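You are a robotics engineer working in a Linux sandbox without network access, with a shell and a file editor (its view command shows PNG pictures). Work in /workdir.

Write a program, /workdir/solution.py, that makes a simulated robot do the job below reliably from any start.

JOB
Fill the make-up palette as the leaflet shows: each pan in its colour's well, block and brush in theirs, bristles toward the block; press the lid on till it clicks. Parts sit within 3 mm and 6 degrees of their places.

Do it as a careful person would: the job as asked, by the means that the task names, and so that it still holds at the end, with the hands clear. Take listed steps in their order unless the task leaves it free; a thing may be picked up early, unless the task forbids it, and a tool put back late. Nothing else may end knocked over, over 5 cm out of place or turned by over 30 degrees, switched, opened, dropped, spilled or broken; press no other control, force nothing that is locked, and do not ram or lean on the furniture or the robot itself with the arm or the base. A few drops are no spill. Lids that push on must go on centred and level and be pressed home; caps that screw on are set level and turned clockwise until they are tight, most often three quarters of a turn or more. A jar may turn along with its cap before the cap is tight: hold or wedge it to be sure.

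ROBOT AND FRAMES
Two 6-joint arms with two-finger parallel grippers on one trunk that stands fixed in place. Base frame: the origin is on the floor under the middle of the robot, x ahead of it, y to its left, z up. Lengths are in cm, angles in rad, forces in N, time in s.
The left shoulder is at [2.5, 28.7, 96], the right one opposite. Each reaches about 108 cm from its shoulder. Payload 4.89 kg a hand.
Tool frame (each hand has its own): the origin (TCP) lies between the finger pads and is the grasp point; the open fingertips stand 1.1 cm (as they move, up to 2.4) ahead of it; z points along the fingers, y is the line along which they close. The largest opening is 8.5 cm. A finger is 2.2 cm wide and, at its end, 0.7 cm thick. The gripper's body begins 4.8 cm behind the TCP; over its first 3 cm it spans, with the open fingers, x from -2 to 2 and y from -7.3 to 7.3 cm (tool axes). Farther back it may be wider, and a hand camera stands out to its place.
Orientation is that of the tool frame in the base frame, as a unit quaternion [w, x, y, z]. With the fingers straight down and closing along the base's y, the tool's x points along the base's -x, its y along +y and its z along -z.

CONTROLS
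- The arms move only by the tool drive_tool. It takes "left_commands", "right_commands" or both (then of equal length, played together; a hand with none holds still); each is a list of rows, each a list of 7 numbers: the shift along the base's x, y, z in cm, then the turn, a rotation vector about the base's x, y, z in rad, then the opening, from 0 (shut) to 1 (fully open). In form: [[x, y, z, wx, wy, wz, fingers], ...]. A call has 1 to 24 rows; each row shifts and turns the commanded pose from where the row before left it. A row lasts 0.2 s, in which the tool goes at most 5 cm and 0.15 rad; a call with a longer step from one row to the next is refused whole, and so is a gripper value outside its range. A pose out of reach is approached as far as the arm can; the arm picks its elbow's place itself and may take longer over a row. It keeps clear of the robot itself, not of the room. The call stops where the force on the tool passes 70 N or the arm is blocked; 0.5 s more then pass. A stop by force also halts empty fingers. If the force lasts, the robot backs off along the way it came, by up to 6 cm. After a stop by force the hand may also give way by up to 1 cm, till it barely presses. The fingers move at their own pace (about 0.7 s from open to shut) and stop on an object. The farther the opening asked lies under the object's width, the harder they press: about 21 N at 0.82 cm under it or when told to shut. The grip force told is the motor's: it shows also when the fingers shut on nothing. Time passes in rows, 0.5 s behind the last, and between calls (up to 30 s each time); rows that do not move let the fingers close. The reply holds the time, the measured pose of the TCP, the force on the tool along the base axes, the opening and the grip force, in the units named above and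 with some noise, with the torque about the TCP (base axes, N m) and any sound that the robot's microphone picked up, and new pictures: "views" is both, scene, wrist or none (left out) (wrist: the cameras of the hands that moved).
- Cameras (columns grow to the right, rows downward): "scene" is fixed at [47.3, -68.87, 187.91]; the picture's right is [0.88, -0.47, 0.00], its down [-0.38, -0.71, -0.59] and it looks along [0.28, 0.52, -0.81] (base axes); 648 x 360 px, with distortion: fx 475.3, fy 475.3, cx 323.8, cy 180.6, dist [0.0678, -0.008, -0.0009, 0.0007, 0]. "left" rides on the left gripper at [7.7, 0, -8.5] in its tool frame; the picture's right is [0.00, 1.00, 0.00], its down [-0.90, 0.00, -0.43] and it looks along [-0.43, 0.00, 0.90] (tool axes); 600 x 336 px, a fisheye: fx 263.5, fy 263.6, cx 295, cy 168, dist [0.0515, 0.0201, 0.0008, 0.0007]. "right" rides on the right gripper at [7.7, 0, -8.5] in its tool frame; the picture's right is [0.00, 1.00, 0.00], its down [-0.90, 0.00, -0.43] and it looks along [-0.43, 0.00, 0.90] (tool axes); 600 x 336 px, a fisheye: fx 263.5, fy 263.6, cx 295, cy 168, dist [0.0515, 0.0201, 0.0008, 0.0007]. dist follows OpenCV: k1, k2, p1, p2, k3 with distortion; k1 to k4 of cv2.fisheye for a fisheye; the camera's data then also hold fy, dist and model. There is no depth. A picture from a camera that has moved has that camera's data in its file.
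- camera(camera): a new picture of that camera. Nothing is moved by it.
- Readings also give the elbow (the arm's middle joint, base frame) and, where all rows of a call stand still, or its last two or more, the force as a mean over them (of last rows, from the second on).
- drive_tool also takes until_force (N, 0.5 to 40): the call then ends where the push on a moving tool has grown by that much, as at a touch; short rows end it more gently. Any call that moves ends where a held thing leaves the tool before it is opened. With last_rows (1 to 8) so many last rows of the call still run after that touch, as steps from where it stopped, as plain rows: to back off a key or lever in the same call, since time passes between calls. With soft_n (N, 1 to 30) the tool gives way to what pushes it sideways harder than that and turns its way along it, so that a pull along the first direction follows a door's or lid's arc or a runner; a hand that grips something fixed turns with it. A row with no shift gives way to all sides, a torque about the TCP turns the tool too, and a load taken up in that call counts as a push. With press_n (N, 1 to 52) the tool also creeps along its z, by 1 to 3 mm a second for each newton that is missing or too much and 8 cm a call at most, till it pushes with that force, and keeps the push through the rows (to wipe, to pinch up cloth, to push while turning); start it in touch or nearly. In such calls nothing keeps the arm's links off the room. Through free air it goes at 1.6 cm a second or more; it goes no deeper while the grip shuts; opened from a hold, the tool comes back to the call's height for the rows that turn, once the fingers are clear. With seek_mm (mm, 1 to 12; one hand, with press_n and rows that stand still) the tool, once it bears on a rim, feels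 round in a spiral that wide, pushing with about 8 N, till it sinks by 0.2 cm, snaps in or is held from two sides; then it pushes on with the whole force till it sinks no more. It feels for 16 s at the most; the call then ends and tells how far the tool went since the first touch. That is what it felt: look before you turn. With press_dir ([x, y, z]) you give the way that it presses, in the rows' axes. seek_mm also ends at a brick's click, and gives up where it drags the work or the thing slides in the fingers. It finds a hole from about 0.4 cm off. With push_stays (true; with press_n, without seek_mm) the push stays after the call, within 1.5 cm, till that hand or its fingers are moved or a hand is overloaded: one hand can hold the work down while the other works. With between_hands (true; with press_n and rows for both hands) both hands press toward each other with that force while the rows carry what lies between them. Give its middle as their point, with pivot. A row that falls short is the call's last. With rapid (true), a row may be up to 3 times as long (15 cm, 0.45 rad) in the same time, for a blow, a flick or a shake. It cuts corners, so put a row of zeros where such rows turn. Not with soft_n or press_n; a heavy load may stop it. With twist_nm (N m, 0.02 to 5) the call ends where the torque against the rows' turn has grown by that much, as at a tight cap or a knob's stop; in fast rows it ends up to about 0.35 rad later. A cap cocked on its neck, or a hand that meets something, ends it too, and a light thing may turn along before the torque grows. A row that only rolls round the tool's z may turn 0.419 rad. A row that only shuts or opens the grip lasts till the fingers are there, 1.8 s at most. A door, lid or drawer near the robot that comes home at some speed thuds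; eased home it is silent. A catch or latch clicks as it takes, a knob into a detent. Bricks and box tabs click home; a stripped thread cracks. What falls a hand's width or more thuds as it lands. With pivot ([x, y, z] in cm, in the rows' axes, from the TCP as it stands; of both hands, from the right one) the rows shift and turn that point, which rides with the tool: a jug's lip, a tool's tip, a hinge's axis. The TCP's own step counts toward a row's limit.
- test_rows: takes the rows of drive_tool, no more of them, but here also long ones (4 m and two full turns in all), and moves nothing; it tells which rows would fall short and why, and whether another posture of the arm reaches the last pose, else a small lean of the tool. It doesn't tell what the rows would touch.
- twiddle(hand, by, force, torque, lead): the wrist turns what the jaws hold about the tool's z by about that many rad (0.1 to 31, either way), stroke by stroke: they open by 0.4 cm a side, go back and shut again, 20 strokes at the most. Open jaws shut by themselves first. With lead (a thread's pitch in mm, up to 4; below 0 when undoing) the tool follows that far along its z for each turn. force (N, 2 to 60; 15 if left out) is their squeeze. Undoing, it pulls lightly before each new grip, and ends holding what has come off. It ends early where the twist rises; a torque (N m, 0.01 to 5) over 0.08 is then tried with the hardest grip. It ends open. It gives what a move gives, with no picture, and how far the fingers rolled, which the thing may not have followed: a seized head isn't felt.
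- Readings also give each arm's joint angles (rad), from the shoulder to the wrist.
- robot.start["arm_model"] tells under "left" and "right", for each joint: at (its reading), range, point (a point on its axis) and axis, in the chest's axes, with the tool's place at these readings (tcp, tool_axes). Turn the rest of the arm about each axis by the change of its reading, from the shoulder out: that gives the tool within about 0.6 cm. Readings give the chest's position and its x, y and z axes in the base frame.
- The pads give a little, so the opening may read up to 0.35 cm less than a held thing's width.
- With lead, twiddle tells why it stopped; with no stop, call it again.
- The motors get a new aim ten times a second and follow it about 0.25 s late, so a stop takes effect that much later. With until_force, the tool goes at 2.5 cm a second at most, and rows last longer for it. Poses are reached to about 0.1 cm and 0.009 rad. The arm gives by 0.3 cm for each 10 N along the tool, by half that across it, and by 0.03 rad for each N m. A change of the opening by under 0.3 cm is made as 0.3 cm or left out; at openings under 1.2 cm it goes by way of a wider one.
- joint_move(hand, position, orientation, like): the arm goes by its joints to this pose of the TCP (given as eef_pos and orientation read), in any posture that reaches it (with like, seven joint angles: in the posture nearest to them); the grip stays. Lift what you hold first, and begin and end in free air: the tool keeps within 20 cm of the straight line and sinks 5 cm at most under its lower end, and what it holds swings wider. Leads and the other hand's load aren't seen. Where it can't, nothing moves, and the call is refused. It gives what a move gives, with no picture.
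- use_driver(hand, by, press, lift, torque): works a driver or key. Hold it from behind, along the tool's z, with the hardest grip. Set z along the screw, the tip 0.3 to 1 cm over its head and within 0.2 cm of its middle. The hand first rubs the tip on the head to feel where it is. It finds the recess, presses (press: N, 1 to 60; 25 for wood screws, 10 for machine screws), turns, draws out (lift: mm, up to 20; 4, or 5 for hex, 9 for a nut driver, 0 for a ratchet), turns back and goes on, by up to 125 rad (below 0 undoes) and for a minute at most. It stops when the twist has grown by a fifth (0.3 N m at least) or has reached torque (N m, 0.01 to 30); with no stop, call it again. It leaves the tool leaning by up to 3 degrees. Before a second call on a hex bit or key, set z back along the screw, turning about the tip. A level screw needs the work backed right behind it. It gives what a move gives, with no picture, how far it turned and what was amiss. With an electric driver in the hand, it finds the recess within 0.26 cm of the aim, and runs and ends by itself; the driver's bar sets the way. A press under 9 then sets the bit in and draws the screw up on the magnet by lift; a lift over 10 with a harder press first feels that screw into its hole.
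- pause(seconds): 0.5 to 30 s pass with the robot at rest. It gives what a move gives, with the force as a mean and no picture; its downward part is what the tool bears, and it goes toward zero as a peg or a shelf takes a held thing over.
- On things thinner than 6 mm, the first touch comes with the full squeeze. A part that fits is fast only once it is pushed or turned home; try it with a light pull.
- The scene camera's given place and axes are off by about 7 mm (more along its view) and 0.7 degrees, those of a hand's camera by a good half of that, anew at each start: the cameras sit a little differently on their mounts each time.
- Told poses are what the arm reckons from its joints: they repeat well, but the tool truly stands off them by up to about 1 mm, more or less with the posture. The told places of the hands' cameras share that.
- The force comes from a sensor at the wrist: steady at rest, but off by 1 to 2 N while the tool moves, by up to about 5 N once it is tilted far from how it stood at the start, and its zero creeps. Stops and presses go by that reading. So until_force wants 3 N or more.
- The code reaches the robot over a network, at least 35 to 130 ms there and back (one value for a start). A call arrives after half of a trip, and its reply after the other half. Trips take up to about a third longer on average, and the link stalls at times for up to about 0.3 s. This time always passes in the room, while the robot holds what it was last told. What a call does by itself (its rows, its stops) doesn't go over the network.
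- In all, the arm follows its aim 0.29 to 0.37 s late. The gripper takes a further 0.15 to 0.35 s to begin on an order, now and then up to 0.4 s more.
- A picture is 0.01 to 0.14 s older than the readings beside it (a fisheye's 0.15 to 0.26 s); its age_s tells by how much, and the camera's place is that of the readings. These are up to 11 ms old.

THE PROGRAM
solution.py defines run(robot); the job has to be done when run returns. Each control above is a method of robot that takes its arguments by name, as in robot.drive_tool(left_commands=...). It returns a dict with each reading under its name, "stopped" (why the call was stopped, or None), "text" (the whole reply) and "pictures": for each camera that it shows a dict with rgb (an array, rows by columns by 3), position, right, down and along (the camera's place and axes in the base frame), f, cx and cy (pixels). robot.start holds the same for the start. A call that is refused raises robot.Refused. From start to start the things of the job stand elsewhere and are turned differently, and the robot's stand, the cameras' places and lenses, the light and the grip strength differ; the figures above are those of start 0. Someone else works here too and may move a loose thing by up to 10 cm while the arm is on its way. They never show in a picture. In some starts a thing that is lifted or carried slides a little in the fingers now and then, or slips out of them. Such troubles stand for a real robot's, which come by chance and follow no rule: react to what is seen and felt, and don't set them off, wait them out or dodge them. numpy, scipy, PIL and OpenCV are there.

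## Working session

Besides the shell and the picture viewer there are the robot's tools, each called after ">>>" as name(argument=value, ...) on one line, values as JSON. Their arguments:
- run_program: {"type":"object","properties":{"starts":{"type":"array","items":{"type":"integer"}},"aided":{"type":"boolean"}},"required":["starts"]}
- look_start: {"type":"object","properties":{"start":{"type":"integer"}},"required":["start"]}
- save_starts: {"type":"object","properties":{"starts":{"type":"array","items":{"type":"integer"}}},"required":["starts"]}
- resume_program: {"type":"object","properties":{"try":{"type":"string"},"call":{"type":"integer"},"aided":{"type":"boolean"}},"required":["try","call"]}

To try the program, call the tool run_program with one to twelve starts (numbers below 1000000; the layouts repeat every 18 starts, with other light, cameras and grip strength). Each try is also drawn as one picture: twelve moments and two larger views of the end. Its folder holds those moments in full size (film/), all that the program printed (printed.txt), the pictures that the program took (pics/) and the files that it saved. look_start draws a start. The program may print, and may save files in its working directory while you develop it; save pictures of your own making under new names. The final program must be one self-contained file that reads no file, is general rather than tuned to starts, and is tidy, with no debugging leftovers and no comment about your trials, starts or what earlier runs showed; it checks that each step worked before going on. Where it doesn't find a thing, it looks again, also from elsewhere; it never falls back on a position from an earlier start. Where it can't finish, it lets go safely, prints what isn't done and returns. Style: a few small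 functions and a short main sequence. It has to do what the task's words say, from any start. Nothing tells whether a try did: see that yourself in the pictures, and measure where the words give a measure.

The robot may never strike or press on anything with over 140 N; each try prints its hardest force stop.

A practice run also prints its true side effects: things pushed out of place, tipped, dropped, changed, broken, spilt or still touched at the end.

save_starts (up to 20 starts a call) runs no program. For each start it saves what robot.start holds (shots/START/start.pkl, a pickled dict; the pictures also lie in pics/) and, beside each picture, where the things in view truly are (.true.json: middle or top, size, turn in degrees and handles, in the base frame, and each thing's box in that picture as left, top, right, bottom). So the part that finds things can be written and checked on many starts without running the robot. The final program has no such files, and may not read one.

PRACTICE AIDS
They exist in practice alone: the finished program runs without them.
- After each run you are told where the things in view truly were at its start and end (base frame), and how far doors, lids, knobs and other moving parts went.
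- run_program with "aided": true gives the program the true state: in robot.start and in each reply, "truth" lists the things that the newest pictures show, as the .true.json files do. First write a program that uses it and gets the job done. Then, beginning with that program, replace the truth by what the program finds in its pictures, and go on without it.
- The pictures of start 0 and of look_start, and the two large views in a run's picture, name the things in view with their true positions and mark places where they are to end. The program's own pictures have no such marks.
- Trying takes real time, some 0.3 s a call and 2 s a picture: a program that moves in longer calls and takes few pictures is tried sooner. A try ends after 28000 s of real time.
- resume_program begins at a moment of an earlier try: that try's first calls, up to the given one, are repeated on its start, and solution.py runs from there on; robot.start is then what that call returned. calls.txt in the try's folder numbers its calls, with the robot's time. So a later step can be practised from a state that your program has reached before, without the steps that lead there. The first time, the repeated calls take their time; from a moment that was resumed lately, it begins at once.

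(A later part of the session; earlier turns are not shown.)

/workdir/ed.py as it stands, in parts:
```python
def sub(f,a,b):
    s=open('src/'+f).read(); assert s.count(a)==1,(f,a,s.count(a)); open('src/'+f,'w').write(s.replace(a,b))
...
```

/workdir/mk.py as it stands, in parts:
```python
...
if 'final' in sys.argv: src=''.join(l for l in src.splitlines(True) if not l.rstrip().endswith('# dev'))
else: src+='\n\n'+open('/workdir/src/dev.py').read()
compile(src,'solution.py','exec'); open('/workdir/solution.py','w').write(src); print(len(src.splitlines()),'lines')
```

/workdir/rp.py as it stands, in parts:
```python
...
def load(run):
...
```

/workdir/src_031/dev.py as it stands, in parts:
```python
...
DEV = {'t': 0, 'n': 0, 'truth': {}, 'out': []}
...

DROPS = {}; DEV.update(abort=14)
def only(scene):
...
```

```bash
cd /workdir; cat src/e_plan.py; cat lg.py; cat rp.py; cat t71.py; ls runs
```

```text
# ------------------------------------------------------------------- planning

# `tool` is the tool in the thing's frame once it is held, `skew` how the thing turns as the fingers shut,
# `deeper` how much farther down the fingers should go if nothing stops them, `tip` how it is turned to be put down.
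Grip = namedtuple('Grip', 'tool skew width opening deeper cost tip', defaults=[np.eye(4)])
Stance = namedtuple('Stance', 'cost arm grip pose')
Move = namedtuple('Move', 'cost arm name grip source target final')
HOVER, POISE = 3.2, 2.0  # how far above a thing the empty hand stops to look, and above its target a held thing
BRUSH_LENGTH = BRISTLE_TIP + SIZE['brush'][0] / 2


def make_grips(yaw, centre, height, width, cost, twist=0, roll=0, tilts=range(0, 41, 5)):
    """One way to hold a thing, at all tilts. The fingertips' lowest corner is at `height`."""
    spread = width / np.cos(np.radians(twist)) + 2.2 * abs(np.tan(np.radians(twist))) + 0.02 * abs(roll)
    deeper = 0.25 * (0.8 < height < 1)
    height += (spread / 2 + 0.7) * abs(np.sin(np.radians(roll)))
    skew = frame((*centre, 0.6), turn('ZX', (twist, roll))) @ flat(-centre[0], -centre[1], -0.6)
    for tilt, play in itertools.product(tilts, (1.3, 0.9, 0.5)):
        axes, corner = tool_axes(0, tilt), np.array([0.026 * tilt - 1.1, 0, height])
        tool = flat(*centre, 0, yaw) @ frame(corner - axes @ (1.1, 0, tip_length(width)), axes)
        strain = 0.02 * tilt + 0.05 * max(tilt - 20, 0) + 0.06 * abs(twist) + 0.45 * abs(roll)
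        yield Grip(tool, skew, width, spread + play, deeper, cost + strain + {1.3: 0, 0.9: 0.3, 0.5: 1.8}[play])


@cache
def grips(name, purpose):
    """The ways to hold a thing, easiest first: to 'seat' it, to 'shift' it, or to 'roll' it by a quarter turn."""
    length, width, top = SIZE[name]
    if name in TUMBLED:
        angle, heights = (86, (0.3, 0.7)) if name == UPTURNED else (70, (1.5, 1.9))
        tip = frame((top / 2, 0, 0), turn('y', -angle)) @ flat(length / 2, 0, 0)
        return [grip._replace(tip=tip) for height in heights
                for grip in make_grips(180, (0.5, 0), height, width, height, tilts=(angle - 58, angle - 50))]
    if purpose == 'roll':
        return [grip._replace(tip=frame((0, 0, 0.74), turn('x', -68 * side)) @ flat(0, 0, -0.5)) for side in (1, -1)
                for grip in make_grips(90 * side, (1.1, -0.73 * side), 0.17, BRUSH_LENGTH, 0, tilts=[10])]
    if name == 'lid':
        ways = [(0, (0, 0), 2.6, 2 * HANDLE_HALF[1], 0), (90, (0, 0), 2.6, 2 * HANDLE_HALF[0], 2)]
        if DEV.get('ends'): ways = ways[1:]  # dev
    elif name == 'brush' and purpose == 'seat':
        ways = [(yaw, (0.43, 0), 0.2, width, 0) for yaw in (0, 180)]
    elif name == 'brush':
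        ways = [(yaw, (along, 0), 0.2, width, 0.3 * abs(along), twist, roll) for yaw in (0, 180)
                for along in np.arange(-2, 3) * 0.65 for twist in (-35, -20, 0, 20, 35) for roll in (-15, 0, 15)]
        ways += [(yaw, (along, 0), 0.9, width, 3 + abs(along)) for yaw in (0, 180) for along in (-1.3, 0, 1.3)]
        ways += [(90 * side, (1.1, aside * side), 0.2, BRUSH_LENGTH, 2.5 + 2 * abs(aside))
                 for side in (1, -1) for aside in (-0.5, 0, 0.35, 0.7)]
    elif purpose == 'seat':
        ways = [(0, (0, 0), 0.58, width, 0), (0, (0, 0), 0.95, width, 4 if name in PANS else 1.5)]
    else:
        ways = [(0, (along, 0), height, width, 2 * abs(along) + 4 * (height > 0.9), twist)
                for along in (-0.7, 0, 0.7) for height in (0.3, 0.95) for twist in (-20, 0, 20)]
    return sorted((grip for way in ways for grip in make_grips(*way)), key=lambda grip: grip.cost)


def variants(name, pose):
    return [pose @ flat(0, 0, 0, yaw) for yaw in range(0, 360, SAME_AFTER[name])]


def cheapest(options):
    return min(filter(None, options), key=lambda option: option.cost, default=None)


def finger_room(scene, name, tool, grip, opening):
    """The hand's least distance from other things, all the way from open to shut."""
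    swept = [(x, side * y, tip_length(grip.width)) for x in (-1.1, 0, 1.1) for side in (-1, 1)
             for y in np.arange(grip.width / 2, opening / 2 + 0.4, 0.08)]
    points = np.vstack([hand_points(opening), swept, hand_points(grip.width)])
    return scene.clearance(apply(tool, points), but=name)


def stance(arm, name, pose, grip, taking, banned=()):
    """How the arm best takes the thing at a pose with this grip, or lets it go there."""
    options = []
    for variant in variants(name, pose):
        tool = variant @ grip.skew @ grip.tool if taking else variant @ grip.tool
        tried = any(np.abs(tool - other).max() < 0.2 for other in banned)
        if not tried and arm.reaches(tool) and arm.reaches(raised(tool, HOVER)):
            room = finger_room(arm.scene, name, tool, grip, grip.opening if taking else grip.width + 0.5)
            if room > -0.15:
                winding = abs(arm.angles(tool)[0] - arm.heading(tool)) / 200
                options.append(Stance(np.interp(room, (-0.15, 0.05, 0.5), (12, 2.7, 0)) + winding, arm, grip, variant))
    return cheapest(options)


def direct(name, pose, endings, banned=()):
    """The best single move from a pose into the thing's place."""
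    best = None
    for end in endings:
        if not best or end.cost + end.grip.cost < best.cost:
            start = stance(end.arm, name, pose, end.grip, True, banned)
            if start:
                move = Move(end.grip.cost + start.cost + end.cost, end.arm, name, end.grip, start.pose, end.pose, True)
                best = cheapest([best, move])
    return best


def bare_poses(arms, name):
    """Where a thing can be put down with room all round: the lid by the case, a part where both arms reach well."""
    scene, yaw = arms[0].scene, yaw_of(arms[0].scene.poses['case'])
    if name == 'lid':
        under, wanted = apply(flat(0, 0, 0, yaw), grid(12, 7.5, 1.5)), 2.5
        anchors, turns = [scene.poses['case'][:3, 3]], [0]
    else:
        under, wanted = np.zeros(3), 6
        anchors, turns = [arm.shoulder for arm in arms], range(0, SAME_AFTER[name], 30)
    points = scene.spots[:, None] + under.reshape(-1, 3)
    room = np.min([scene.obstacles(other, points.reshape(-1, 3)) for other in scene.poses if other != name], axis=0)
    stretch = np.max([np.linalg.norm(scene.spots[:, :2] - anchor[:2], axis=1) for anchor in anchors], axis=0)
    spot = scene.spots[np.argmin(stretch + 12 * np.maximum(wanted - room.reshape(points.shape[:2]).min(1), 0))]
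    return [flat(*spot, yaw + more) for more in turns]


def relay(arms, name, endings, banned, purpose='shift'):
    """The best move to a bare spot from where a second move ends in the thing's place."""
    scene, stops, best = arms[0].scene, bare_poses(arms, name), None
    onward = [1.5 + getattr(direct(name, stop, endings), 'cost', 20) for stop in stops]
    for grip, arm in itertools.product(grips(name, purpose), arms):
        if best and grip.cost + min(onward) > best.cost:
            break
        start = stance(arm, name, scene.poses[name], grip, True, banned)
        for stop, later in zip(stops, onward):
            end = start and stance(arm, name, stop @ grip.tip, grip, False)
            if end:
                cost = grip.cost + start.cost + end.cost + later
                best = cheapest([best, Move(cost, arm, name, grip, start.pose, end.pose, False)])
    return best


def plan(arms, name, banned):
    """The next move of a thing: into its place, or to a spot from where that is easier."""
    scene = arms[0].scene
    endings = [end for grip in grips(name, 'seat') for arm in arms
               if (end := stance(arm, name, scene.seat(name), grip, False))]
    best, easiest = None, min((end.cost + end.grip.cost for end in endings), default=0)
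    lies_free = name in scene.poses and lean_of(scene.poses[name]) < 12 and not scene.on_case(name)
    if lies_free and not endings:
        raise Trouble(f'the place of the {name} is blocked')
    if scene.shape(name) in TUMBLED:
        best = relay(arms, scene.shape(name), [], banned, 'roll')
    else:
        if lies_free and name in scene.toppled:
            best = relay(arms, name, endings, banned, 'roll')
        elif lies_free:
            best = direct(name, scene.poses[name], endings, banned)
        if not best or best.final and best.cost > easiest + 2 and name != 'lid':
            best = cheapest([best, relay(arms, name, endings, banned)])
    if not best:
        raise Trouble(f'no way to take the {name}')
    return best
import sys,re,glob
def brief(f,pat=None):
    out=[];cur='';prev=''
    for l in open(f):
        m=re.match(r'\s*(\d+)\s+(\d+)s (.*)',l.rstrip())
        if not m: cur+=' '+l.strip()[:150]; continue
        n,t,x=m.groups(); x=x.strip(); w=x.split()[0]
        nums=re.findall(r'-?\d+\.?\d*',x)
        if w=='MOVE': out.append(cur); cur=f'{n} {t}s '+x[5:]
        elif w=='in': cur+=f' i{nums[2]}'
        elif w=='press': cur+=f' press{nums[2]}'
        elif w=='down' and abs(float(nums[2]))>.1: cur+=f' down{nums[2]}'
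        elif w=='gap' and nums[0] not in('2.81','1.0'): cur+=f' g{nums[0]}'
        elif w=='held' and (float(nums[0])<.7 or abs(float(nums[1]))>.25): cur+=f' h{nums[0]}/{nums[1]}'
        elif w=='follow' and (float(nums[0])<.78 or max(abs(float(nums[1])),abs(float(nums[2])))>.25): cur+=f' {x.split()[1]}:{nums[0]}/{nums[1]},{nums[2]}'
        elif w=='sits':
            many=x.count(',')>=2
            if '1' in x[x.index('['):x.index(']')] and (float(nums[1])>.22 or float(nums[2])>4 or float(nums[0])<.6) or not many and '[0]' in x: cur+=f' sits{"*"*many} {x.split()[1]} '+' '.join(nums[:3])+'[0]'*('[0]' in x)
        elif w in('TROUBLE','short','HEARD','Traceback','NOTE'): cur+=' !'+x.replace('TROUBLE ','').replace('the ','')[:(70 if w!='HEARD' else 14)].split(' right_')[0]
        elif w=='keep' and 'leaflet' in x: cur+=' [survey]'
        elif w=='part' and x.endswith('-') and prev!='aim?': cur+=' -'+x.split()[1]
    out.append(cur); out.append(f'end {n} {t}s')
    return [o for o in out if not pat or re.search(pat,o)]
if __name__=='__main__':
    for f in sorted(glob.glob(f'runs/{sys.argv[1]}/log.txt')):
        print('==',f); print('\n'.join(brief(f,sys.argv[2] if len(sys.argv)>2 else None)))
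from tl import *
import tl,os,re
def load(run):
    d=f'/workdir/runs/{run}'; f=open(d+'/calls.pkl','rb'); C=[]
    while True:
        try: C.append(pickle.load(f))
        except EOFError: break
    pics=sorted(glob.glob(d+'/pics/*.png'),key=lambda p:int(os.path.basename(p).split('_')[0]))
    pics=[p for p in pics if not os.path.basename(p).startswith('000')]; i=0
    for n,(name,kw,r) in enumerate(C):
        for k,p in r['pictures'].items():
            if n==0: p['file']=f'{d}/pics/000_{k}.png'
            else:
                p['file']=pics[i]; i+=1; assert p['file'].endswith(k+'.png'),(n,k,p['file'])
    return C
def full(r):
    for p in r['pictures'].values():
        if p['rgb'] is None: p['rgb']=np.array(Image.open(p['file']).convert('RGB'))
    return r
class Done(BaseException): pass
class Replay:
    class Refused(Exception): pass
    def __init__(s,C,upto=10**9): s.C=C; s.i=0; s.start=full(C[0][2]); s.upto=min(upto,len(C)-1)
    def __getattr__(s,name):
        def call(**kw):
            s.i+=1
            if s.i>s.upto: raise Done()
            return full(s.C[s.i][2])
        return call
def source(run):
    """the run's own program as a module dict"""
    g={}; exec(compile(open(f'/workdir/runs/{run}/solution.py').read(),'sol','exec'),g); return g
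def harvest(run,funcs,upto=10**9):
    """replay the run's own program; record the arguments and results of some functions"""
    import copy
    g=source(run); g['DEV']['quiet']=True; out=[]
    def wrapf(name,f):
        def w(*a,**k):
            rec=dict(f=name,n=g['DEV']['n'],truth=dict(g['DEV']['truth']),args=[pack(x) for x in a]); out.append(rec)
            r=f(*a,**k); rec['res']=pack(r); rec['after']=[pack(x) for x in a if type(x).__name__=='Scene']; return r
        return w
    def pack(x):
        t=type(x).__name__
        if t=='View': return dict(view=1,lens={**x.lens,'rgb':None},mount=x.mount.copy(),white=x.white,tool=x.tool,gap=x.gap)
        if t=='Scene': return dict(scene=1,poses={k:v.copy() for k,v in x.poses.items()},seated=set(x.seated),height=x.height)
        if t=='Move': return dict(move=1,side=x.arm.side,grip=x.grip._asdict(),source=x.source,target=x.target,final=x.final,scene=pack(x.arm.scene))
        if t=='Arm': return x.side
        if isinstance(x,np.ndarray): return x.copy()
        if isinstance(x,list): return [pack(y) for y in x]
        return x
    for n in funcs: g[n]=wrapf(n,g[n])
    try: g['run'](Replay(load(run),upto))
    except Done: pass
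    return out
def unview(d):
    return View({**d['lens'],'rgb':np.array(Image.open(d['lens']['file']).convert('RGB'))},d['mount'],d['white'],d['tool'],d['gap'])
def unscene(d):
    s=Scene(); s.poses=dict(d['poses']); s.seated=set(d['seated']); s.height=d['height']; return s
def draw(v,items,c,r=45,k=4,text=''):
    M=np.array([[-k,0,k*(r+c[0])],[0,-k,k*(r+c[1])]],float); im=cv2.warpAffine(v.rgb,M,(2*r*k,2*r*k),flags=cv2.INTER_CUBIC).clip(0,255).astype(np.uint8)
    for px,col in items:
        for p in px: cv2.circle(im,tuple(np.round((M@[*p,1])*8).astype(int)),9,col,-1,cv2.LINE_AA,3)
    cv2.putText(im,text,(3,14),0,.5,(255,255,0),1)
    return im
def modelpx(v,pose,model): return np.vstack([v.pixels(apply(pose,e[:,:3])) for e,_ in model(v,pose)])
def foundpx(v,pose,model,reach=.1): return np.vstack([find_edges(v,pose,e,s,reach)[1] for e,s in model(v,pose)])
if __name__=='__main__':
    for run in sys.argv[1:]:
        pickle.dump(harvest(run,['in_hand','follow_case','sits','aim','take_stock','set_down','take']),open(f'data/h{run}.pkl','wb'))
from rp import *
ims=[]
for run in ['025_start0','025_start13','025_start17','025_start2','025_start5','025_start9']:
    H=harvest(run,['in_hand'])
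    r=H[0]; v=unview(r['args'][0]); held=r['args'][2]
    t=r['truth'].get('lid')
    print(run,'held',held[:3,3].round(2),'res',(inverse(held)@r['res'])[:3,3].round(2), t and (t['centre'],t['yaw'],t.get('tilt')), (v.tool@held)[:3,3].round(2))
    for nm,d in (('cur',BY_ENDS*(1,1,8,1,1,1)),('z1',BY_ENDS),('small',np.array([0.06, 0.06, 0.03, 0.005, 0.003, 0.02]))):
        pose,share=fit([v],v.tool@held,lid_model,(0.5,0.3,0.15,0.1),d)
        e=inverse(v.tool@held)@pose
        print('   ',nm,f'{share:.2f}',e[:3,3].round(2),np.degrees(Rotation.from_matrix(e[:3,:3]).as_rotvec()).round(1))
    im=cv2.resize(v.rgb.astype(np.uint8),None,fx=1.5,fy=1.5,interpolation=cv2.INTER_CUBIC)
    for p in modelpx(v,v.tool@held,lid_model): cv2.circle(im,tuple(np.round((p*1.5+.25)*8).astype(int)),9,(255,0,0),-1,cv2.LINE_AA,3)
    for p in foundpx(v,v.tool@held,lid_model,0.5): cv2.circle(im,tuple(np.round((p*1.5+.25)*8).astype(int)),9,(0,255,0),-1,cv2.LINE_AA,3)
    ims.append(im)
Image.fromarray(np.vstack([np.hstack(ims[i:i+2]) for i in (0,2,4)])).save('tmp/x.png')
002_start0
003_start2
004_start7
005_start7
006_start7
007_start7
008_start0
008_start2
008_start4
008_start6
009_start1
009_start10
009_start11
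009_start12
009_start13
009_start14
009_start15
009_start3
009_start5
009_start7
009_start8
009_start9
010_start16
010_start17
011_start0
011_start1
011_start3
011_start7
012_start0
012_start1
012_start3
012_start7
013_start0
013_start7
014_start18
014_start19
014_start20
014_start21
014_start22
014_start23
014_start24
014_start25
015_start7
016_start19
016_start22
016_start26
016_start27
016_start28
016_start29
016_start30
016_start31
016_start32
016_start33
016_start34
016_start35
017_start36
017_start37
017_start38
017_start39
017_start40
017_start41
017_start42
017_start43
017_start44
017_start45
017_start46
017_start47
018_start56
018_start57
018_start59
018_start60
018_start65
018_start66
019_start48
019_start49
019_start50
019_start51
019_start52
019_start53
019_start72
019_start73
019_start74
019_start75
019_start76
019_start77
020_start72
020_start78
020_start79
020_start80
020_start81
020_start82
020_start83
020_start84
020_start85
020_start86
020_start87
020_start88
021_start54
021_start55
021_start58
021_start61
022_start62
022_start63
022_start64
022_start67
022_start68
022_start69
022_start70
022_start71
023_start90
023_start91
023_start92
023_start93
023_start94
023_start95
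023_start96
023_start97
024_start100
024_start101
024_start102
024_start103
024_start104
024_start105
024_start106
024_start107
024_start108
024_start109
024_start98
024_start99
025_start0
025_start13
025_start17
025_start2
025_start5
025_start9
026_start0
026_start13
026_start17
026_start2
026_start5
026_start9
027_start110
027_start111
027_start112
027_start113
027_start114
027_start115
027_start122
027_start123
027_start124
027_start125
027_start126
027_start127
028_start111
029_start111
029_start3
029_start76
029_start80
029_start93
030_start114
030_start6
030_start60
030_start96
031_start128
031_start129
031_start130
031_start131
031_start132
031_start133
031_start134
031_start135
031_start136
031_start137
031_start138
031_start139
```

```bash
cd /workdir; python3 - <<'E'
from ed import *
sub('src/dev.py',"DROPS = {}; DEV.update(abort=14)","DROPS = {}; DEV.update(abort=5, only=['brush'])")
E
python3 mk.py; cat ed.py; for r in 031_start128 019_start74 023_start92 017_start38; do echo == $r; grep -n -A12 'MOVE brush' runs/$r/log.txt | cut -c1-200 | tail -14; done
```

```text
1685 lines
def sub(f,a,b):
    s=open('src/'+f).read(); assert s.count(a)==1,(f,a,s.count(a)); open('src/'+f,'w').write(s.replace(a,b))
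def between(f,a,b,new):
    s=open('src/'+f).read(); i=s.index(a); j=s.index(b,i) if b else len(s); open('src/'+f,'w').write(s[:i]+new+s[j:])
== 031_start128
255-203  634s  in [-0.1   0.12  0.01] [-0.2 -0.3 -0.1] True [-0.1, 0.1, 0.5]
256:205  637s MOVE brush  L20/-31>-1c0.8
257-207  646s  part brush 0.51 [63.93 -4.73 74.09] yaw 148.5 lean 0 
258-207  646s  aim [0.09 0.01 0.  ] [ 0.   0.  -0.2] room 0.90
259-209  650s  down [0.04 0.02 0.03] [-0.1 -0.2 -0. ] False [-0.4, 0.2, 0.2]
260-210  651s  gap 0.99 28.5 [-0.5, 0.1, 0.6]
261-211  655s  follow case 0.95 [-0.16 -0.09  0.  ] [ 0.   0.  -0.1] 
262-211  655s  held 1.00 [ 0.12  0.07 -0.  ] [-0.   1.3  0. ]  gap 0.99
263-213  658s  in [-0.   -0.03  0.87] [-0.1 -0.5  0.2] True [-0.9, -0.4, 0.8]
264-215  666s  in [0.03 0.03 0.13] [ 0.2  0.2 -0.3] True [-0.2, -0.1, 1.9]
265-217  669s  follow case 1.00 [ 0.   -0.07  0.  ] [ 0.  0. -0.] 
266-217  669s  sits brush 1.00 0.05 0.7 [1] [-0.04  0.02  0.  ] [ 0.   0.  -0.7] 
267-217  669s MOVE block  L20/-59>-31c4.4[tw20 ro0] relay
268-218  674s  part block 0.66 [100.35  37.71  74.09] yaw 11.3 lean 0 
== 019_start74
178-168  466s  in [0.01 0.04 0.02] [-0.1 -0.1 -0.2] True [0.0, 1.3, 0.6]
179:170  469s MOVE brush L20/-31>-1c0.8
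180-172  478s  part brush 0.62 [63.96 -4.81 74.03] yaw 148.8 lean 0 E[-0.18 -0.04  0.03] -0
181-172  478s  aim [-0.02  0.1   0.  ] [ 0.   0.  -0.3] room 0.90
182-174  482s  down [-0.04  0.06 -0.03] [0.3 0.2 0. ] False [-0.9, -0.6, -1.6]
183-175  483s  gap 0.99 37.0 [-0.7, -0.7, -1.2]
184-176  487s  follow case 0.94 [-0.18 -0.13  0.  ] [ 0.  0. -0.] E[-0.01 -0.16  0.03] 0
185-176  487s  held 0.96 [ 0.03  0.09 -0.  ] [-0.   0.7  0. ] E[-0.14 -0.08 -0.02] -1 tilt1 gap 0.99
186-178  492s  in [ 0.05 -0.    0.03] [-0.2 -0.4 -0.1] True [0.0, -0.5, -1.6]
187-180  495s  follow case 0.96 [0.01 0.01 0.  ] [0.  0.  0.1] E[-0.02 -0.15  0.03] 0
188-180  495s  sits brush 0.98 0.07 0.2 [1] [-0.07  0.02  0.  ] [ 0.   0.  -0.2] E[-0.16 -0.09  0.03] 0
189-180  495s MOVE block L15/-60>-31c4.3[tw20 ro0] relay
190-181  502s  part block 0.52 [100.36  37.51  74.03] yaw 11.3 lean 0 E[-0.04 -0.19 -0.02] 0
191-181  502s  aim [0.11 0.01 0.  ] [0.  0.  1.1] room 0.81
== 023_start92
447-380 1302s  in [-0.01 -0.02  0.03] [ 0.2 -0.3 -0.6] True [-0.3, -1.4, 1.9]
448:382 1306s MOVE brush  L20/-60>-0c1.0
449-383 1311s  part brush 0.46 [63.69 -6.   74.05] yaw 118.9 lean 0 E[-0.24  0.16  0.05] 180 tilt180
450-383 1311s  aim [0.11 0.4  0.  ] [-0.   0.  -0.7] room 0.90
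451-385 1315s  down [-0.    0.01  0.02] [0.  0.1 0.1] False [-0.3, 0.0, 0.5]
452-386 1316s  gap 0.99 38.8 [-0.3, 0.0, 0.1]
453-387 1320s  follow case 1.00 [-0.02  0.03  0.  ] [0.  0.  0.1] E[-0.15  0.02  0.05] -0
454-387 1320s  held 0.91 [-0.   -0.07 -0.  ] [ 0.   0.8 -0. ] E[-0.28  0.1   0.06] -180 tilt180 gap 0.99
455-389 1325s  in [0.09 0.   0.08] [ 0.1 -0.1  0.1] True [-0.2, -0.6, 0.3]
456-391 1328s  follow case 0.93 [-0.01 -0.04  0.  ] [ 0.   0.  -0.1] E[-0.11  0.01  0.05] -0
457-391 1328s  sits brush 1.00 0.08 0.1 [1] [-0.07 -0.03  0.  ] [0.  0.  0.1] E[-0.33 -0.    0.05] 180 tilt180
458-392 1331s  follow case 0.90 [ 0.08 -0.01  0.  ] [ 0.   0.  -0.1] E[-0.09  0.09  0.05] -0
459-393 1334s  follow case 0.89 [-0.07  0.03  0.  ] [0.  0.  0.1] E[-0.13  0.02  0.05] -0
460-394 1339s  follow case 0.94 [-0.05  0.04  0.  ] [0. 0. 0.] E[-0.13  0.04  0.05] -0
== 017_start38
156-151  413s  in [0.06 0.04 0.01] [ 0.3 -0.1 -0.2] True [-0.2, -1.3, 1.5]
157:153  416s MOVE brush L20/-31>-1c0.8
158-155  425s  part brush 0.49 [64.07 -4.43 74.04] yaw 148.3 lean 0 E[-0.16  0.15  0.04] -1
159-155  425s  aim [ 0.24 -0.2   0.  ] [ 0.   0.  -0.3] room 0.90
160-157  429s  down [0.08 0.   0.04] [-0.1  0.  -0.1] False [0.3, -2.1, 1.4]
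161-158  431s  gap 0.99 37.9 [0.1, -2.2, 1.3]
162-159  434s  follow case 0.94 [0.13 0.23 0.  ] [ 0.  0. -0.] E[-0.2   0.12  0.04] -0
163-159  434s  held 0.76 [ 0.04  0.   -0.  ] [-0.  -0.5  0. ] E[-0.22 -0.01  0.06] 0 gap 0.99
164-161  438s  in [-0.06  0.    0.88] [0.  0.2 0.1] True [0.1, -1.9, 1.8]
165-163  446s  in [ 0.04 -0.01  0.09] [ 0.1 -0.2  0.1] True [0.0, -1.8, 1.4]
166-165  449s  follow case 0.99 [ 0.11 -0.04  0.  ] [0.  0.  0.3] E[-0.16  0.12  0.04] -0
167-165  449s  sits brush 0.95 0.12 0.5 [1] [-0.11  0.04  0.  ] [ 0.   0.  -0.5] E[-0.28  0.18  0.04] -0
168-165  449s MOVE block L30/11>-1c3.7
169-166  453s  part block 0.74 [100.28  37.8   74.04] yaw 10.6 lean 0 E[-0.12  0.1  -0.01] -0Traceback (most recent call last):
  File "<stdin>", line 2, in <module>
  File "/workdir/ed.py", line 2, in sub
    s=open('src/'+f).read(); assert s.count(a)==1,(f,a,s.count(a)); open('src/'+f,'w').write(s.replace(a,b))
      ~~~~^^^^^^^^^^
FileNotFoundError: [Errno 2] No such file or directory: 'src/src/dev.py'
```

```bash
cd /workdir; python3 - <<'E'
from ed import *
sub('dev.py',"DROPS = {}; DEV.update(abort=14)","DROPS = {}; DEV.update(abort=5, only=['brush'])")
E
python3 mk.py; cat shots/2/pics/*scene*.true.json 2>/dev/null | head -c 2500; ls shots shots/2 shots/2/pics
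```

```text
1685 lines
{"time_s": 0.0, "things": [{"name": "palette case", "centre": [88.0, 10.4, 75.0], "size": [24.4, 15.2, 2.0], "yaw": 89.0, "tilt": 0, "foot_top_z": [74.0, 76.0], "box": [284, 148, 377, 218]}, {"name": "white pan", "centre": [86.0, -18.5, 75.0], "size": [2.8, 2.8, 1.3], "yaw": 9.0, "tilt": 0, "foot_top_z": [74.4, 75.7], "box": [388, 129, 400, 139]}, {"name": "beige pan", "centre": [80.8, 46.8, 74.6], "size": [2.8, 2.8, 1.3], "yaw": -88.0, "tilt": 0, "foot_top_z": [74.0, 75.3], "box": [241, 273, 259, 290]}, {"name": "brown pan", "centre": [81.5, -18.7, 75.0], "size": [2.8, 2.8, 1.3], "yaw": -88.0, "tilt": 0, "foot_top_z": [74.4, 75.7], "box": [400, 134, 413, 145]}, {"name": "black pan", "centre": [86.9, 39.8, 75.0], "size": [2.8, 2.8, 1.3], "yaw": -103.0, "tilt": 0, "foot_top_z": [74.4, 75.7], "box": [248, 237, 264, 253]}, {"name": "yellow pan", "centre": [75.3, 39.8, 75.0], "size": [2.8, 2.8, 1.3], "yaw": -87.0, "tilt": 0, "foot_top_z": [74.4, 75.7], "box": [281, 265, 298, 283]}, {"name": "orange pan", "centre": [76.7, -24.1, 74.6], "size": [2.8, 2.8, 1.3], "yaw": -91.0, "tilt": 0, "foot_top_z": [74.0, 75.3], "box": [422, 133, 434, 144]}, {"name": "red pan", "centre": [88.7, 26.4, 74.6], "size": [2.8, 2.8, 1.3], "yaw": 24.0, "tilt": 0, "foot_top_z": [74.0, 75.3], "box": [283, 204, 297, 217]}, {"name": "pink pan", "centre": [81.1, -9.2, 75.0], "size": [2.8, 2.8, 1.3], "yaw": -100.0, "tilt": 0, "foot_top_z": [74.4, 75.7], "box": [384, 149, 397, 161]}, {"name": "green pan", "centre": [99.8, -14.2, 74.6], "size": [2.8, 2.8, 1.3], "yaw": -121.0, "tilt": 0, "foot_top_z": [74.0, 75.3], "box": [347, 119, 358, 128]}, {"name": "teal pan", "centre": [77.3, 34.4, 75.0], "size": [2.8, 2.8, 1.3], "yaw": -57.0, "tilt": 0, "foot_top_z": [74.4, 75.7], "box": [293, 247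, 306, 260]}, {"name": "blue pan", "centre": [70.7, 46.2, 74.6], "size": [2.8, 2.8, 1.3], "yaw": 53.0, "tilt": 0, "foot_top_z": [74.0, 75.3], "box": [276, 299, 291, 316]}, {"name": "purple pan", "centre": [75.3, -9.2, 75.0], "size": [2.8, 2.8, 1.3], "yaw": -91.0, "tilt": 0, "foot_top_z": [74.4, 75.7], "box": [400, 158, 413, 169]}, {"name": "blending block", "centre": [100.4, 37.7, 74.8], "size": [4.0, 4.0, 1.5], "yaw": 101.0, "tilt": 0, "foot_top_z": [74.0, 75.5], "box": [217, 204, 238, 221]}, {"name": "lip brush", "centre": [92.4, -8.8, 75.0], "size": [1.0, 7.2, 1.2], "yaw": -40.0, "tilt": 0, "foot_top_z": [74.4, 75.6], "box": [349, 137, 372, 142]}, {"name": "palette lid", "centre": [69.5, 13.8, 75.9], "size": shots:
0
1
10
11
12
13
14
15
16
17
2
3
4
5
6
7
8
9

shots/2:
pics
start.pkl

shots/2/pics:
000_left.json
000_left.png
000_left.true.json
000_right.json
000_right.png
000_right.true.json
000_scene.json
000_scene.png
000_scene.true.json
```

>>> run_program(starts=[2,20,56,110], aided=true)

```text
start 2: the program ran to its end; ended at 163 s after 49 calls; force stops 0; side effects: none; picture: runs/032_start2/film.png
truly, at the start (base frame, cm): palette case middle [88.0, 10.4, 75.0], turned 89.0 degrees; white pan middle [86.0, -18.5, 75.0], turned 9.0 degrees; beige pan middle [80.8, 46.8, 74.6], turned -88.0 degrees; brown pan middle [81.5, -18.7, 75.0], turned -88.0 degrees; black pan middle [86.9, 39.8, 75.0], turned -103.0 degrees; yellow pan middle [75.3, 39.8, 75.0], turned -87.0 degrees; orange pan middle [76.7, -24.1, 74.6], turned -91.0 degrees; red pan middle [88.7, 26.4, 74.6], turned 24.0 degrees; pink pan middle [81.1, -9.2, 75.0], turned -100.0 degrees; green pan middle [99.8, -14.2, 74.6], turned -121.0 degrees; teal pan middle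 [77.3, 34.4, 75.0], turned -57.0 degrees; blue pan middle [70.7, 46.2, 74.6], turned 53.0 degrees; purple pan middle [75.3, -9.2, 75.0], turned -91.0 degrees; blending block middle [100.4, 37.7, 74.8], turned 101.0 degrees; lip brush middle [92.4, -8.8, 75.0], turned -40.0 degrees; palette lid middle [69.5, 13.8, 75.9], turned -87.0 degrees
truly, at the end (base frame, cm): palette case middle [88.0, 10.4, 75.0], turned 89.0 degrees; white pan middle [86.0, -18.5, 75.0], turned 9.0 degrees; beige pan middle [80.8, 46.8, 74.6], turned -88.0 degrees; brown pan middle [81.5, -18.7, 75.0], turned -88.0 degrees; black pan middle [86.9, 39.8, 75.0], turned -103.0 degrees; yellow pan middle [75.3, 39.8, 75.0], turned -87.0 degrees; orange pan middle [76.7, -24.1, 74.6], turned -91.0 degrees; red pan middle [88.7, 26.4, 74.6], turned 24.0 degrees; pink pan middle [81.1, -9.2, 75.0], turned -100.0 degrees; green pan middle [99.8, -14.2, 74.6], turned -121.0 degrees; teal pan middle [77.3, 34.4, 75.0], turned -57.0 degrees; blue pan middle [70.7, 46.2, 74.6], turned 53.0 degrees; purple pan middle [75.3, -9.2, 75.0], turned -91.0 degrees; blending block middle [100.4, 37.7, 74.8], turned 101.0 degrees; lip brush middle [90.6, 18.9, 75.8], turned 89.0 degrees; palette lid middle [69.5, 13.8, 75.9], turned -87.0 degrees
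Not in place: black, brown, beige, white, pink, red, orange, yellow, purple, blue, teal, green, block, lid

start 20: the program ran to its end; ended at 159 s after 47 calls; force stops 0; side effects: none; picture: runs/032_start20/film.png
truly, at the start (base frame, cm): palette case middle [88.0, 10.4, 75.0], turned 89.0 degrees; white pan middle [86.0, -18.5, 75.0], turned 9.0 degrees; beige pan middle [80.8, 46.8, 74.6], turned -88.0 degrees; brown pan middle [81.5, -18.7, 75.0], turned -88.0 degrees; black pan middle [86.9, 39.8, 75.0], turned -103.0 degrees; yellow pan middle [75.3, 39.8, 75.0], turned -87.0 degrees; orange pan middle [76.7, -24.1, 74.6], turned -91.0 degrees; red pan middle [88.7, 26.4, 74.6], turned 24.0 degrees; pink pan middle [81.1, -9.2, 75.0], turned -100.0 degrees; green pan middle [99.8, -14.2, 74.6], turned -121.0 degrees; teal pan middle [77.3, 34.4, 75.0], turned -57.0 degrees; blue pan middle [70.7, 46.2, 74.6], turned 53.0 degrees; purple pan middle [75.3, -9.2, 75.0], turned -91.0 degrees; blending block middle [100.4, 37.7, 74.8], turned 101.0 degrees; lip brush middle [92.4, -8.8, 75.0], turned -40.0 degrees; palette lid middle [69.5, 13.8, 75.9], turned -87.0 degrees
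truly, at the end (base frame, cm): palette case middle [88.0, 10.4, 75.0], turned 89.0 degrees; white pan middle [86.0, -18.5, 75.0], turned 9.0 degrees; beige pan middle [80.8, 46.8, 74.6], turned -88.0 degrees; brown pan middle [81.5, -18.7, 75.0], turned -88.0 degrees; black pan middle [86.9, 39.8, 75.0], turned -103.0 degrees; yellow pan middle [75.3, 39.8, 75.0], turned -87.0 degrees; orange pan middle [76.7, -24.1, 74.6], turned -91.0 degrees; red pan middle [88.7, 26.4, 74.6], turned 24.0 degrees; pink pan middle [81.1, -9.2, 75.0], turned -100.0 degrees; green pan middle [99.8, -14.2, 74.6], turned -121.0 degrees; teal pan middle [77.3, 34.4, 75.0], turned -57.0 degrees; blue pan middle [70.7, 46.2, 74.6], turned 53.0 degrees; purple pan middle [75.3, -9.2, 75.0], turned -91.0 degrees; blending block middle [100.4, 37.7, 74.8], turned 101.0 degrees; lip brush middle [90.7, 18.9, 75.8], turned 89.0 degrees; palette lid middle [69.5, 13.8, 75.9], turned -87.0 degrees
Not in place: black, brown, beige, white, pink, red, orange, yellow, purple, blue, teal, green, block, lid

start 56: the program ran to its end; ended at 160 s after 48 calls; force stops 0; side effects: none; picture: runs/032_start56/film.png
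truly, at the start (base frame, cm): palette case middle [88.0, 10.4, 75.0], turned 89.0 degrees; white pan middle [86.0, -18.5, 75.0], turned 9.0 degrees; beige pan middle [80.8, 46.8, 74.6], turned -88.0 degrees; brown pan middle [81.5, -18.7, 75.0], turned -88.0 degrees; black pan middle [86.9, 39.8, 75.0], turned -103.0 degrees; yellow pan middle [75.3, 39.8, 75.0], turned -87.0 degrees; orange pan middle [76.7, -24.1, 74.6], turned -91.0 degrees; red pan middle [88.7, 26.4, 74.6], turned 24.0 degrees; pink pan middle [81.1, -9.2, 75.0], turned -100.0 degrees; green pan middle [99.8, -14.2, 74.6], turned -121.0 degrees; teal pan middle [77.3, 34.4, 75.0], turned -57.0 degrees; blue pan middle [70.7, 46.2, 74.6], turned 53.0 degrees; purple pan middle [75.3, -9.2, 75.0], turned -91.0 degrees; blending block middle [100.4, 37.7, 74.8], turned 101.0 degrees; lip brush middle [92.4, -8.8, 75.0], turned -40.0 degrees; palette lid middle [69.5, 13.8, 75.9], turned -87.0 degrees
truly, at the end (base frame, cm): palette case middle [88.0, 10.4, 75.0], turned 89.0 degrees; white pan middle [86.0, -18.5, 75.0], turned 9.0 degrees; beige pan middle [80.8, 46.8, 74.6], turned -88.0 degrees; brown pan middle [81.5, -18.7, 75.0], turned -88.0 degrees; black pan middle [86.9, 39.8, 75.0], turned -103.0 degrees; yellow pan middle [75.3, 39.8, 75.0], turned -87.0 degrees; orange pan middle [76.7, -24.1, 74.6], turned -91.0 degrees; red pan middle [88.7, 26.4, 74.6], turned 24.0 degrees; pink pan middle [81.1, -9.2, 75.0], turned -100.0 degrees; green pan middle [99.8, -14.2, 74.6], turned -121.0 degrees; teal pan middle [77.3, 34.4, 75.0], turned -57.0 degrees; blue pan middle [70.7, 46.2, 74.6], turned 53.0 degrees; purple pan middle [75.3, -9.2, 75.0], turned -91.0 degrees; blending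 block middle [100.4, 37.7, 74.8], turned 101.0 degrees; lip brush middle [90.6, 18.9, 75.8], turned 89.0 degrees; palette lid middle [69.5, 13.8, 75.9], turned -87.0 degrees
Not in place: black, brown, beige, white, pink, red, orange, yellow, purple, blue, teal, green, block, lid

start 110: the program ran to its end; ended at 162 s after 49 calls; force stops 0; side effects: none; picture: runs/032_start110/film.png
truly, at the start (base frame, cm): palette case middle [88.0, 10.4, 75.0], turned 89.0 degrees; white pan middle [86.0, -18.5, 75.0], turned 9.0 degrees; beige pan middle [80.8, 46.9, 74.6], turned -88.0 degrees; brown pan middle [81.5, -18.7, 75.0], turned -88.0 degrees; black pan middle [86.9, 39.8, 75.0], turned -103.0 degrees; yellow pan middle [75.3, 39.8, 75.0], turned -87.0 degrees; orange pan middle [76.8, -24.1, 74.6], turned -91.0 degrees; red pan middle [88.7, 26.5, 74.6], turned 24.0 degrees; pink pan middle [81.1, -9.2, 75.0], turned -100.0 degrees; green pan middle [99.8, -14.2, 74.6], turned -121.0 degrees; teal pan middle [77.3, 34.4, 75.0], turned -57.0 degrees; blue pan middle [70.7, 46.2, 74.6], turned 53.0 degrees; purple pan middle [75.3, -9.2, 75.0], turned -91.0 degrees; blending block middle [100.4, 37.8, 74.8], turned 101.0 degrees; lip brush middle [92.4, -8.8, 75.0], turned -40.0 degrees; palette lid middle [69.5, 13.8, 75.9], turned -87.0 degrees
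truly, at the end (base frame, cm): palette case middle [88.0, 10.4, 75.0], turned 89.0 degrees; white pan middle [86.0, -18.5, 75.0], turned 9.0 degrees; beige pan middle [80.8, 46.9, 74.6], turned -88.0 degrees; brown pan middle [81.5, -18.7, 75.0], turned -88.0 degrees; black pan middle [86.9, 39.8, 75.0], turned -103.0 degrees; yellow pan middle [75.3, 39.8, 75.0], turned -87.0 degrees; orange pan middle [76.8, -24.1, 74.6], turned -91.0 degrees; red pan middle [88.7, 26.5, 74.6], turned 24.0 degrees; pink pan middle [81.1, -9.2, 75.0], turned -100.0 degrees; green pan middle [99.8, -14.2, 74.6], turned -121.0 degrees; teal pan middle [77.3, 34.4, 75.0], turned -57.0 degrees; blue pan middle [70.7, 46.2, 74.6], turned 53.0 degrees; purple pan middle [75.3, -9.2, 75.0], turned -91.0 degrees; blending block middle [100.4, 37.8, 74.8], turned 101.0 degrees; lip brush middle [90.6, 18.9, 75.8], turned 89.0 degrees; palette lid middle [69.5, 13.8, 75.9], turned -87.0 degrees
Not in place: black, brown, beige, white, pink, red, orange, yellow, purple, blue, teal, green, block, lid
```

```bash
cd /workdir; for r in runs/032*; do echo == $r; grep -A16 -E 'mount right' $r/log.txt | grep -E 'mount|keep' | cut -c1-150 | head -1;  grep -A30 'MOVE brush' $r/log.txt | cut -c1-170 | tail -11; done; ls runs/031_start128 runs/031_start128/film | head -40
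```

```text
== runs/032_start110
 18   44s mount right [ 0.14  0.08 -0.45] [ 0.   0.  -0.4] [87.83 10.59 74.08] yaw 89.2 lean 0 E[-0.17  0.19  0.08] 0 5
 36  127s MOVE brush  L20/-31>-1c0.8
 38  136s  part brush 0.73 [64.26 -4.78 74.08] yaw 148.8 lean 0 E[-0.08 -0.01  0.08] -0
 38  136s  aim [-0.23 -0.04  0.  ] [ 0.   0.  -0.2] room 0.90
 40  139s  down [-0.02  0.03 -0.06] [-0.2 -0.1 -0.3] False [-0.3, -1.1, -0.8]
 41  141s  gap 0.99 30.7 [-0.4, -0.5, -0.7]
 42  144s  follow case 0.98 [-0.03  0.03  0.  ] [ 0.  0. -0.] E[ 0.02 -0.12  0.08] -0
 42  144s  held 0.92 [ 0.09  0.07 -0.  ] [-0.   0.8  0. ] E[-0.11 -0.09  0.1 ] -0 gap 0.99
 44  148s  in [0.04 0.01 0.88] [-0.1 -0.2 -0.1] True [0.0, -0.6, 0.6]
 46  156s  in [-0.01  0.03  0.1 ] [-0.1 -0.1 -0.1] True [-0.3, 0.1, 0.6]
 48  159s  follow case 0.98 [ 0.01 -0.02  0.  ] [0. 0. 0.] E[ 0.04 -0.11  0.08] -0
 48  159s  sits brush 1.00 0.03 0.1 [1] [0.01 0.03 0.  ] [ 0.   0.  -0.1] E[-0.09 -0.05  0.08] -0
== runs/032_start2
 18   46s mount right [ 0.35  0.   -0.26] [-0.3 -0.1  0.3] [88.13 10.4  74.11] yaw 89.0 lean 0 E[0.13 0.   0.11] -0 5
 36  128s MOVE brush  L20/-31>-1c0.8
 38  137s  part brush 0.70 [63.79 -4.73 74.11] yaw 148.7 lean 0 E[-0.25  0.05  0.11] -0
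 38  137s  aim [0.11 0.07 0.  ] [ 0.   0.  -0.2] room 0.90
 40  141s  down [ 0.01 -0.01  0.01] [-0.3 -0.3  0.2] False [0.7, 0.0, 1.1]
 41  142s  gap 0.99 23.9 [0.9, -0.1, 0.8]
 42  146s  follow case 0.94 [-0.02 -0.03  0.  ] [ 0.  0. -0.] E[-0.05 -0.14  0.11] -0
 42  146s  held 1.00 [-0.05 -0.01  0.  ] [ 0.   0.4 -0. ] E[-0.12 -0.05  0.04] -0 tilt1 gap 0.99
 44  149s  in [ 0.03 -0.05  0.85] [ 0.1 -0.3  0.4] True [0.7, 0.0, 1.0]
 46  157s  in [-0.01  0.06  0.08] [-0.1 -0.1 -0.2] True [0.8, 0.0, 1.6]
 48  160s  follow case 0.95 [ 0.05 -0.01  0.  ] [ 0.   0.  -0.1] E[-0.04 -0.09  0.11] -0
 48  160s  sits brush 1.00 0.04 0.1 [1] [ 0.03 -0.01  0.  ] [ 0.   0.  -0.1] E[-0.13 -0.05  0.11] -0
== runs/032_start20
 18   46s mount right [-0.4   0.46  0.1 ] [-0.2  0.1 -0.1] [87.95 10.41 74.14] yaw 88.9 lean 0 E[-0.05  0.01  0.14] -0 5
 34  126s  in [ 0.07  0.05 -0.01] [ 0.3 -0.1 -0.1] True [0.2, 0.9, 0.7]
 36  129s MOVE brush  L20/-31>-1c0.8
 38  138s  part brush 0.67 [64.19 -4.79 74.14] yaw 148.9 lean 0 E[-0.05 -0.02  0.14] -0
 38  138s  aim [-0.19 -0.03  0.  ] [ 0.   0.  -0.1] room 0.90
 40  142s  down [-0.06  0.01 -0.02] [-0.1 -0.1  0.1] False [-1.2, -0.5, 0.1]
 41  143s  gap 1.0 34.6 [-1.4, -0.7, 0.2]
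 42  147s  follow case 0.96 [-0.01  0.    0.  ] [ 0.  0. -0.] E[ 0.   -0.12  0.14] -0
 42  147s  held 0.96 [ 0.19  0.06 -0.01] [-0.   0.9  0. ] E[-0.21 -0.08  0.28] 0 gap 1.0
 44  152s  in [0.   0.02 0.16] [ 0.  -0.2  0.1] True [-0.9, -0.9, 2.0]
 46  156s  follow case 0.99 [ 0.04 -0.03  0.  ] [ 0.   0.  -0.1] E[ 0.03 -0.09  0.14] -0
 46  156s  sits brush 1.00 0.11 0.3 [1] [-0.11 -0.02  0.  ] [0.  0.  0.3] E[-0.19 -0.03  0.14] -0
== runs/032_start56
 19   47s mount right [-0.1   0.62 -0.06] [-0.   0.2 -0.1] [88.09 10.45 74.13] yaw 89.0 lean 0 E[0.09 0.05 0.13] 0 5
 35  127s  in [0.11 0.13 0.02] [0.2 0.1 0.1] True [-0.3, 0.0, 1.5]
 37  130s MOVE brush  L20/-31>-1c0.8
 39  139s  part brush 0.58 [63.85 -4.52 74.13] yaw 149.0 lean 0 E[-0.19  0.05  0.13] -0
 39  139s  aim [ 0.15 -0.03  0.  ] [0.  0.  0.1] room 0.90
 41  143s  down [-0.03 -0.03 -0.01] [ 0.3  0.3 -0.3] False [-2.3, -0.6, 0.3]
 42  144s  gap 0.99 27.1 [-1.9, -0.3, 0.5]
 43  148s  follow case 0.98 [-0.02  0.03  0.  ] [ 0.   0.  -0.1] E[-0.06 -0.05  0.13] -0
 43  148s  held 0.96 [-0.03 -0.03  0.  ] [-0.   1.3 -0. ] E[-0.24  0.03  0.13] 0 tilt1 gap 0.99
 45  153s  in [0.03 0.06 0.12] [ 0.2  0.2 -0.2] True [-1.5, -0.1, 1.9]
 47  156s  follow case 0.99 [0.01 0.01 0.  ] [0. 0. 0.] E[-0.08 -0.03  0.13] -0
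 47  156s  sits brush 1.00 0.06 0.1 [1] [-0.06  0.01  0.  ] [ 0.   0.  -0.1] E[-0.19  0.02  0.13] -0
runs/031_start128:
calls.pkl
calls.txt
film
film.png
log.txt
pics
printed.txt
solution.py

runs/031_start128/film:
00_0s.png
01_19s.png
02_45s.png
03_74s.png
04_127s.png
05_160s.png
06_205s.png
07_288s.png
08_370s.png
09_493s.png
10_611s.png
11_757s.png
```

>>> look_start(start=2)

```text
time_s: 0.0
left_eef_pos: [53.32, 17.23, 102.45]
left_orientation: [0.0, 0.001, 1.0, 0.0]
left_contact_force: [0.0, 0.0, 0.0]
left_torque: [0.0, 0.0, 0.0]
left_finger_gap: 8.52
left_finger_force: 0.1
left_joint angles: [0.229, 0.099, 0.0, 1.772, 1.873, 1.571, 0.227]
left_elbow: [10.0, 40.42, 138.3]
right_eef_pos: [68.52, -38.7, 106.05]
right_orientation: [0.001, 0.001, 1.0, 0.0]
right_contact_force: [0.0, 0.0, 0.0]
right_torque: [0.0, 0.0, 0.0]
right_finger_gap: 8.52
right_finger_force: 0.0
right_joint angles: [-0.162, 0.298, 0.0, 1.435, 1.735, 1.571, -0.162]
right_elbow: [18.4, -43.29, 136.6]
chest position: [-0.01, -0.0, 96.0]
chest axes: [[1.0, -0.0004, 0.0], [0.0004, 1.0, 0.0], [0.0, 0.0, 1.0]]
pictures: runs/033_start2/pics/000_scene.png, runs/033_start2/pics/000_right.png, runs/033_start2/pics/000_left.png
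```

View /workdir/runs/033_start2/pics/000_scene.png

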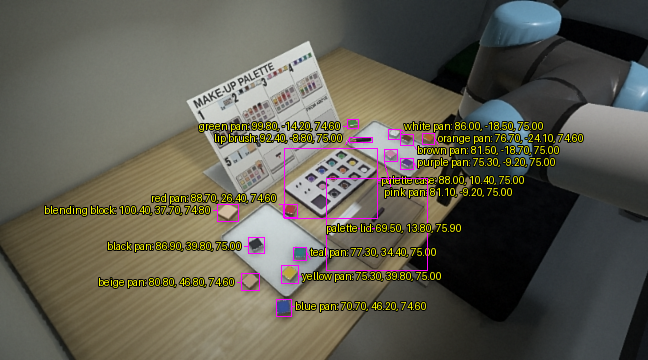

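```bash
cd /workdir; ls runs/033_start2 runs/033_start2/pics; python3 -c "
import json
d=json.load(open('shots/2/pics/000_scene.true.json'))
print(d.keys())
for t in d['things'][-5:]: print(t)
for k in d:
    if k not in('things',): print(k,d[k])
"; grep -rn "3\.42\|2\.32" --include=*.py . | grep -v "src_\|solution\|built\|final_" | head
```

```text
runs/033_start2:
pics

runs/033_start2/pics:
000_left.json
000_left.png
000_right.json
000_right.png
000_scene.json
000_scene.png
dict_keys(['time_s', 'things'])
{'name': 'blue pan', 'centre': [70.7, 46.2, 74.6], 'size': [2.8, 2.8, 1.3], 'yaw': 53.0, 'tilt': 0, 'foot_top_z': [74.0, 75.3], 'box': [276, 299, 291, 316]}
{'name': 'purple pan', 'centre': [75.3, -9.2, 75.0], 'size': [2.8, 2.8, 1.3], 'yaw': -91.0, 'tilt': 0, 'foot_top_z': [74.4, 75.7], 'box': [400, 158, 413, 169]}
{'name': 'blending block', 'centre': [100.4, 37.7, 74.8], 'size': [4.0, 4.0, 1.5], 'yaw': 101.0, 'tilt': 0, 'foot_top_z': [74.0, 75.5], 'box': [217, 204, 238, 221]}
{'name': 'lip brush', 'centre': [92.4, -8.8, 75.0], 'size': [1.0, 7.2, 1.2], 'yaw': -40.0, 'tilt': 0, 'foot_top_z': [74.4, 75.6], 'box': [349, 137, 372, 142]}
{'name': 'palette lid', 'centre': [69.5, 13.8, 75.9], 'size': [24.4, 15.2, 3.8], 'yaw': -87.0, 'tilt': 0, 'foot_top_z': [74.0, 77.8], 'box': [326, 178, 427, 270]}
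time_s 0.0
./src/a_base.py:34:SEAT.update(block=(8.6, 3.8, WELL_FLOOR, 0), brush=(8.6, -3.42, PLATE_TOP, 90), lid=(0, 0, 0.8, 0))
```

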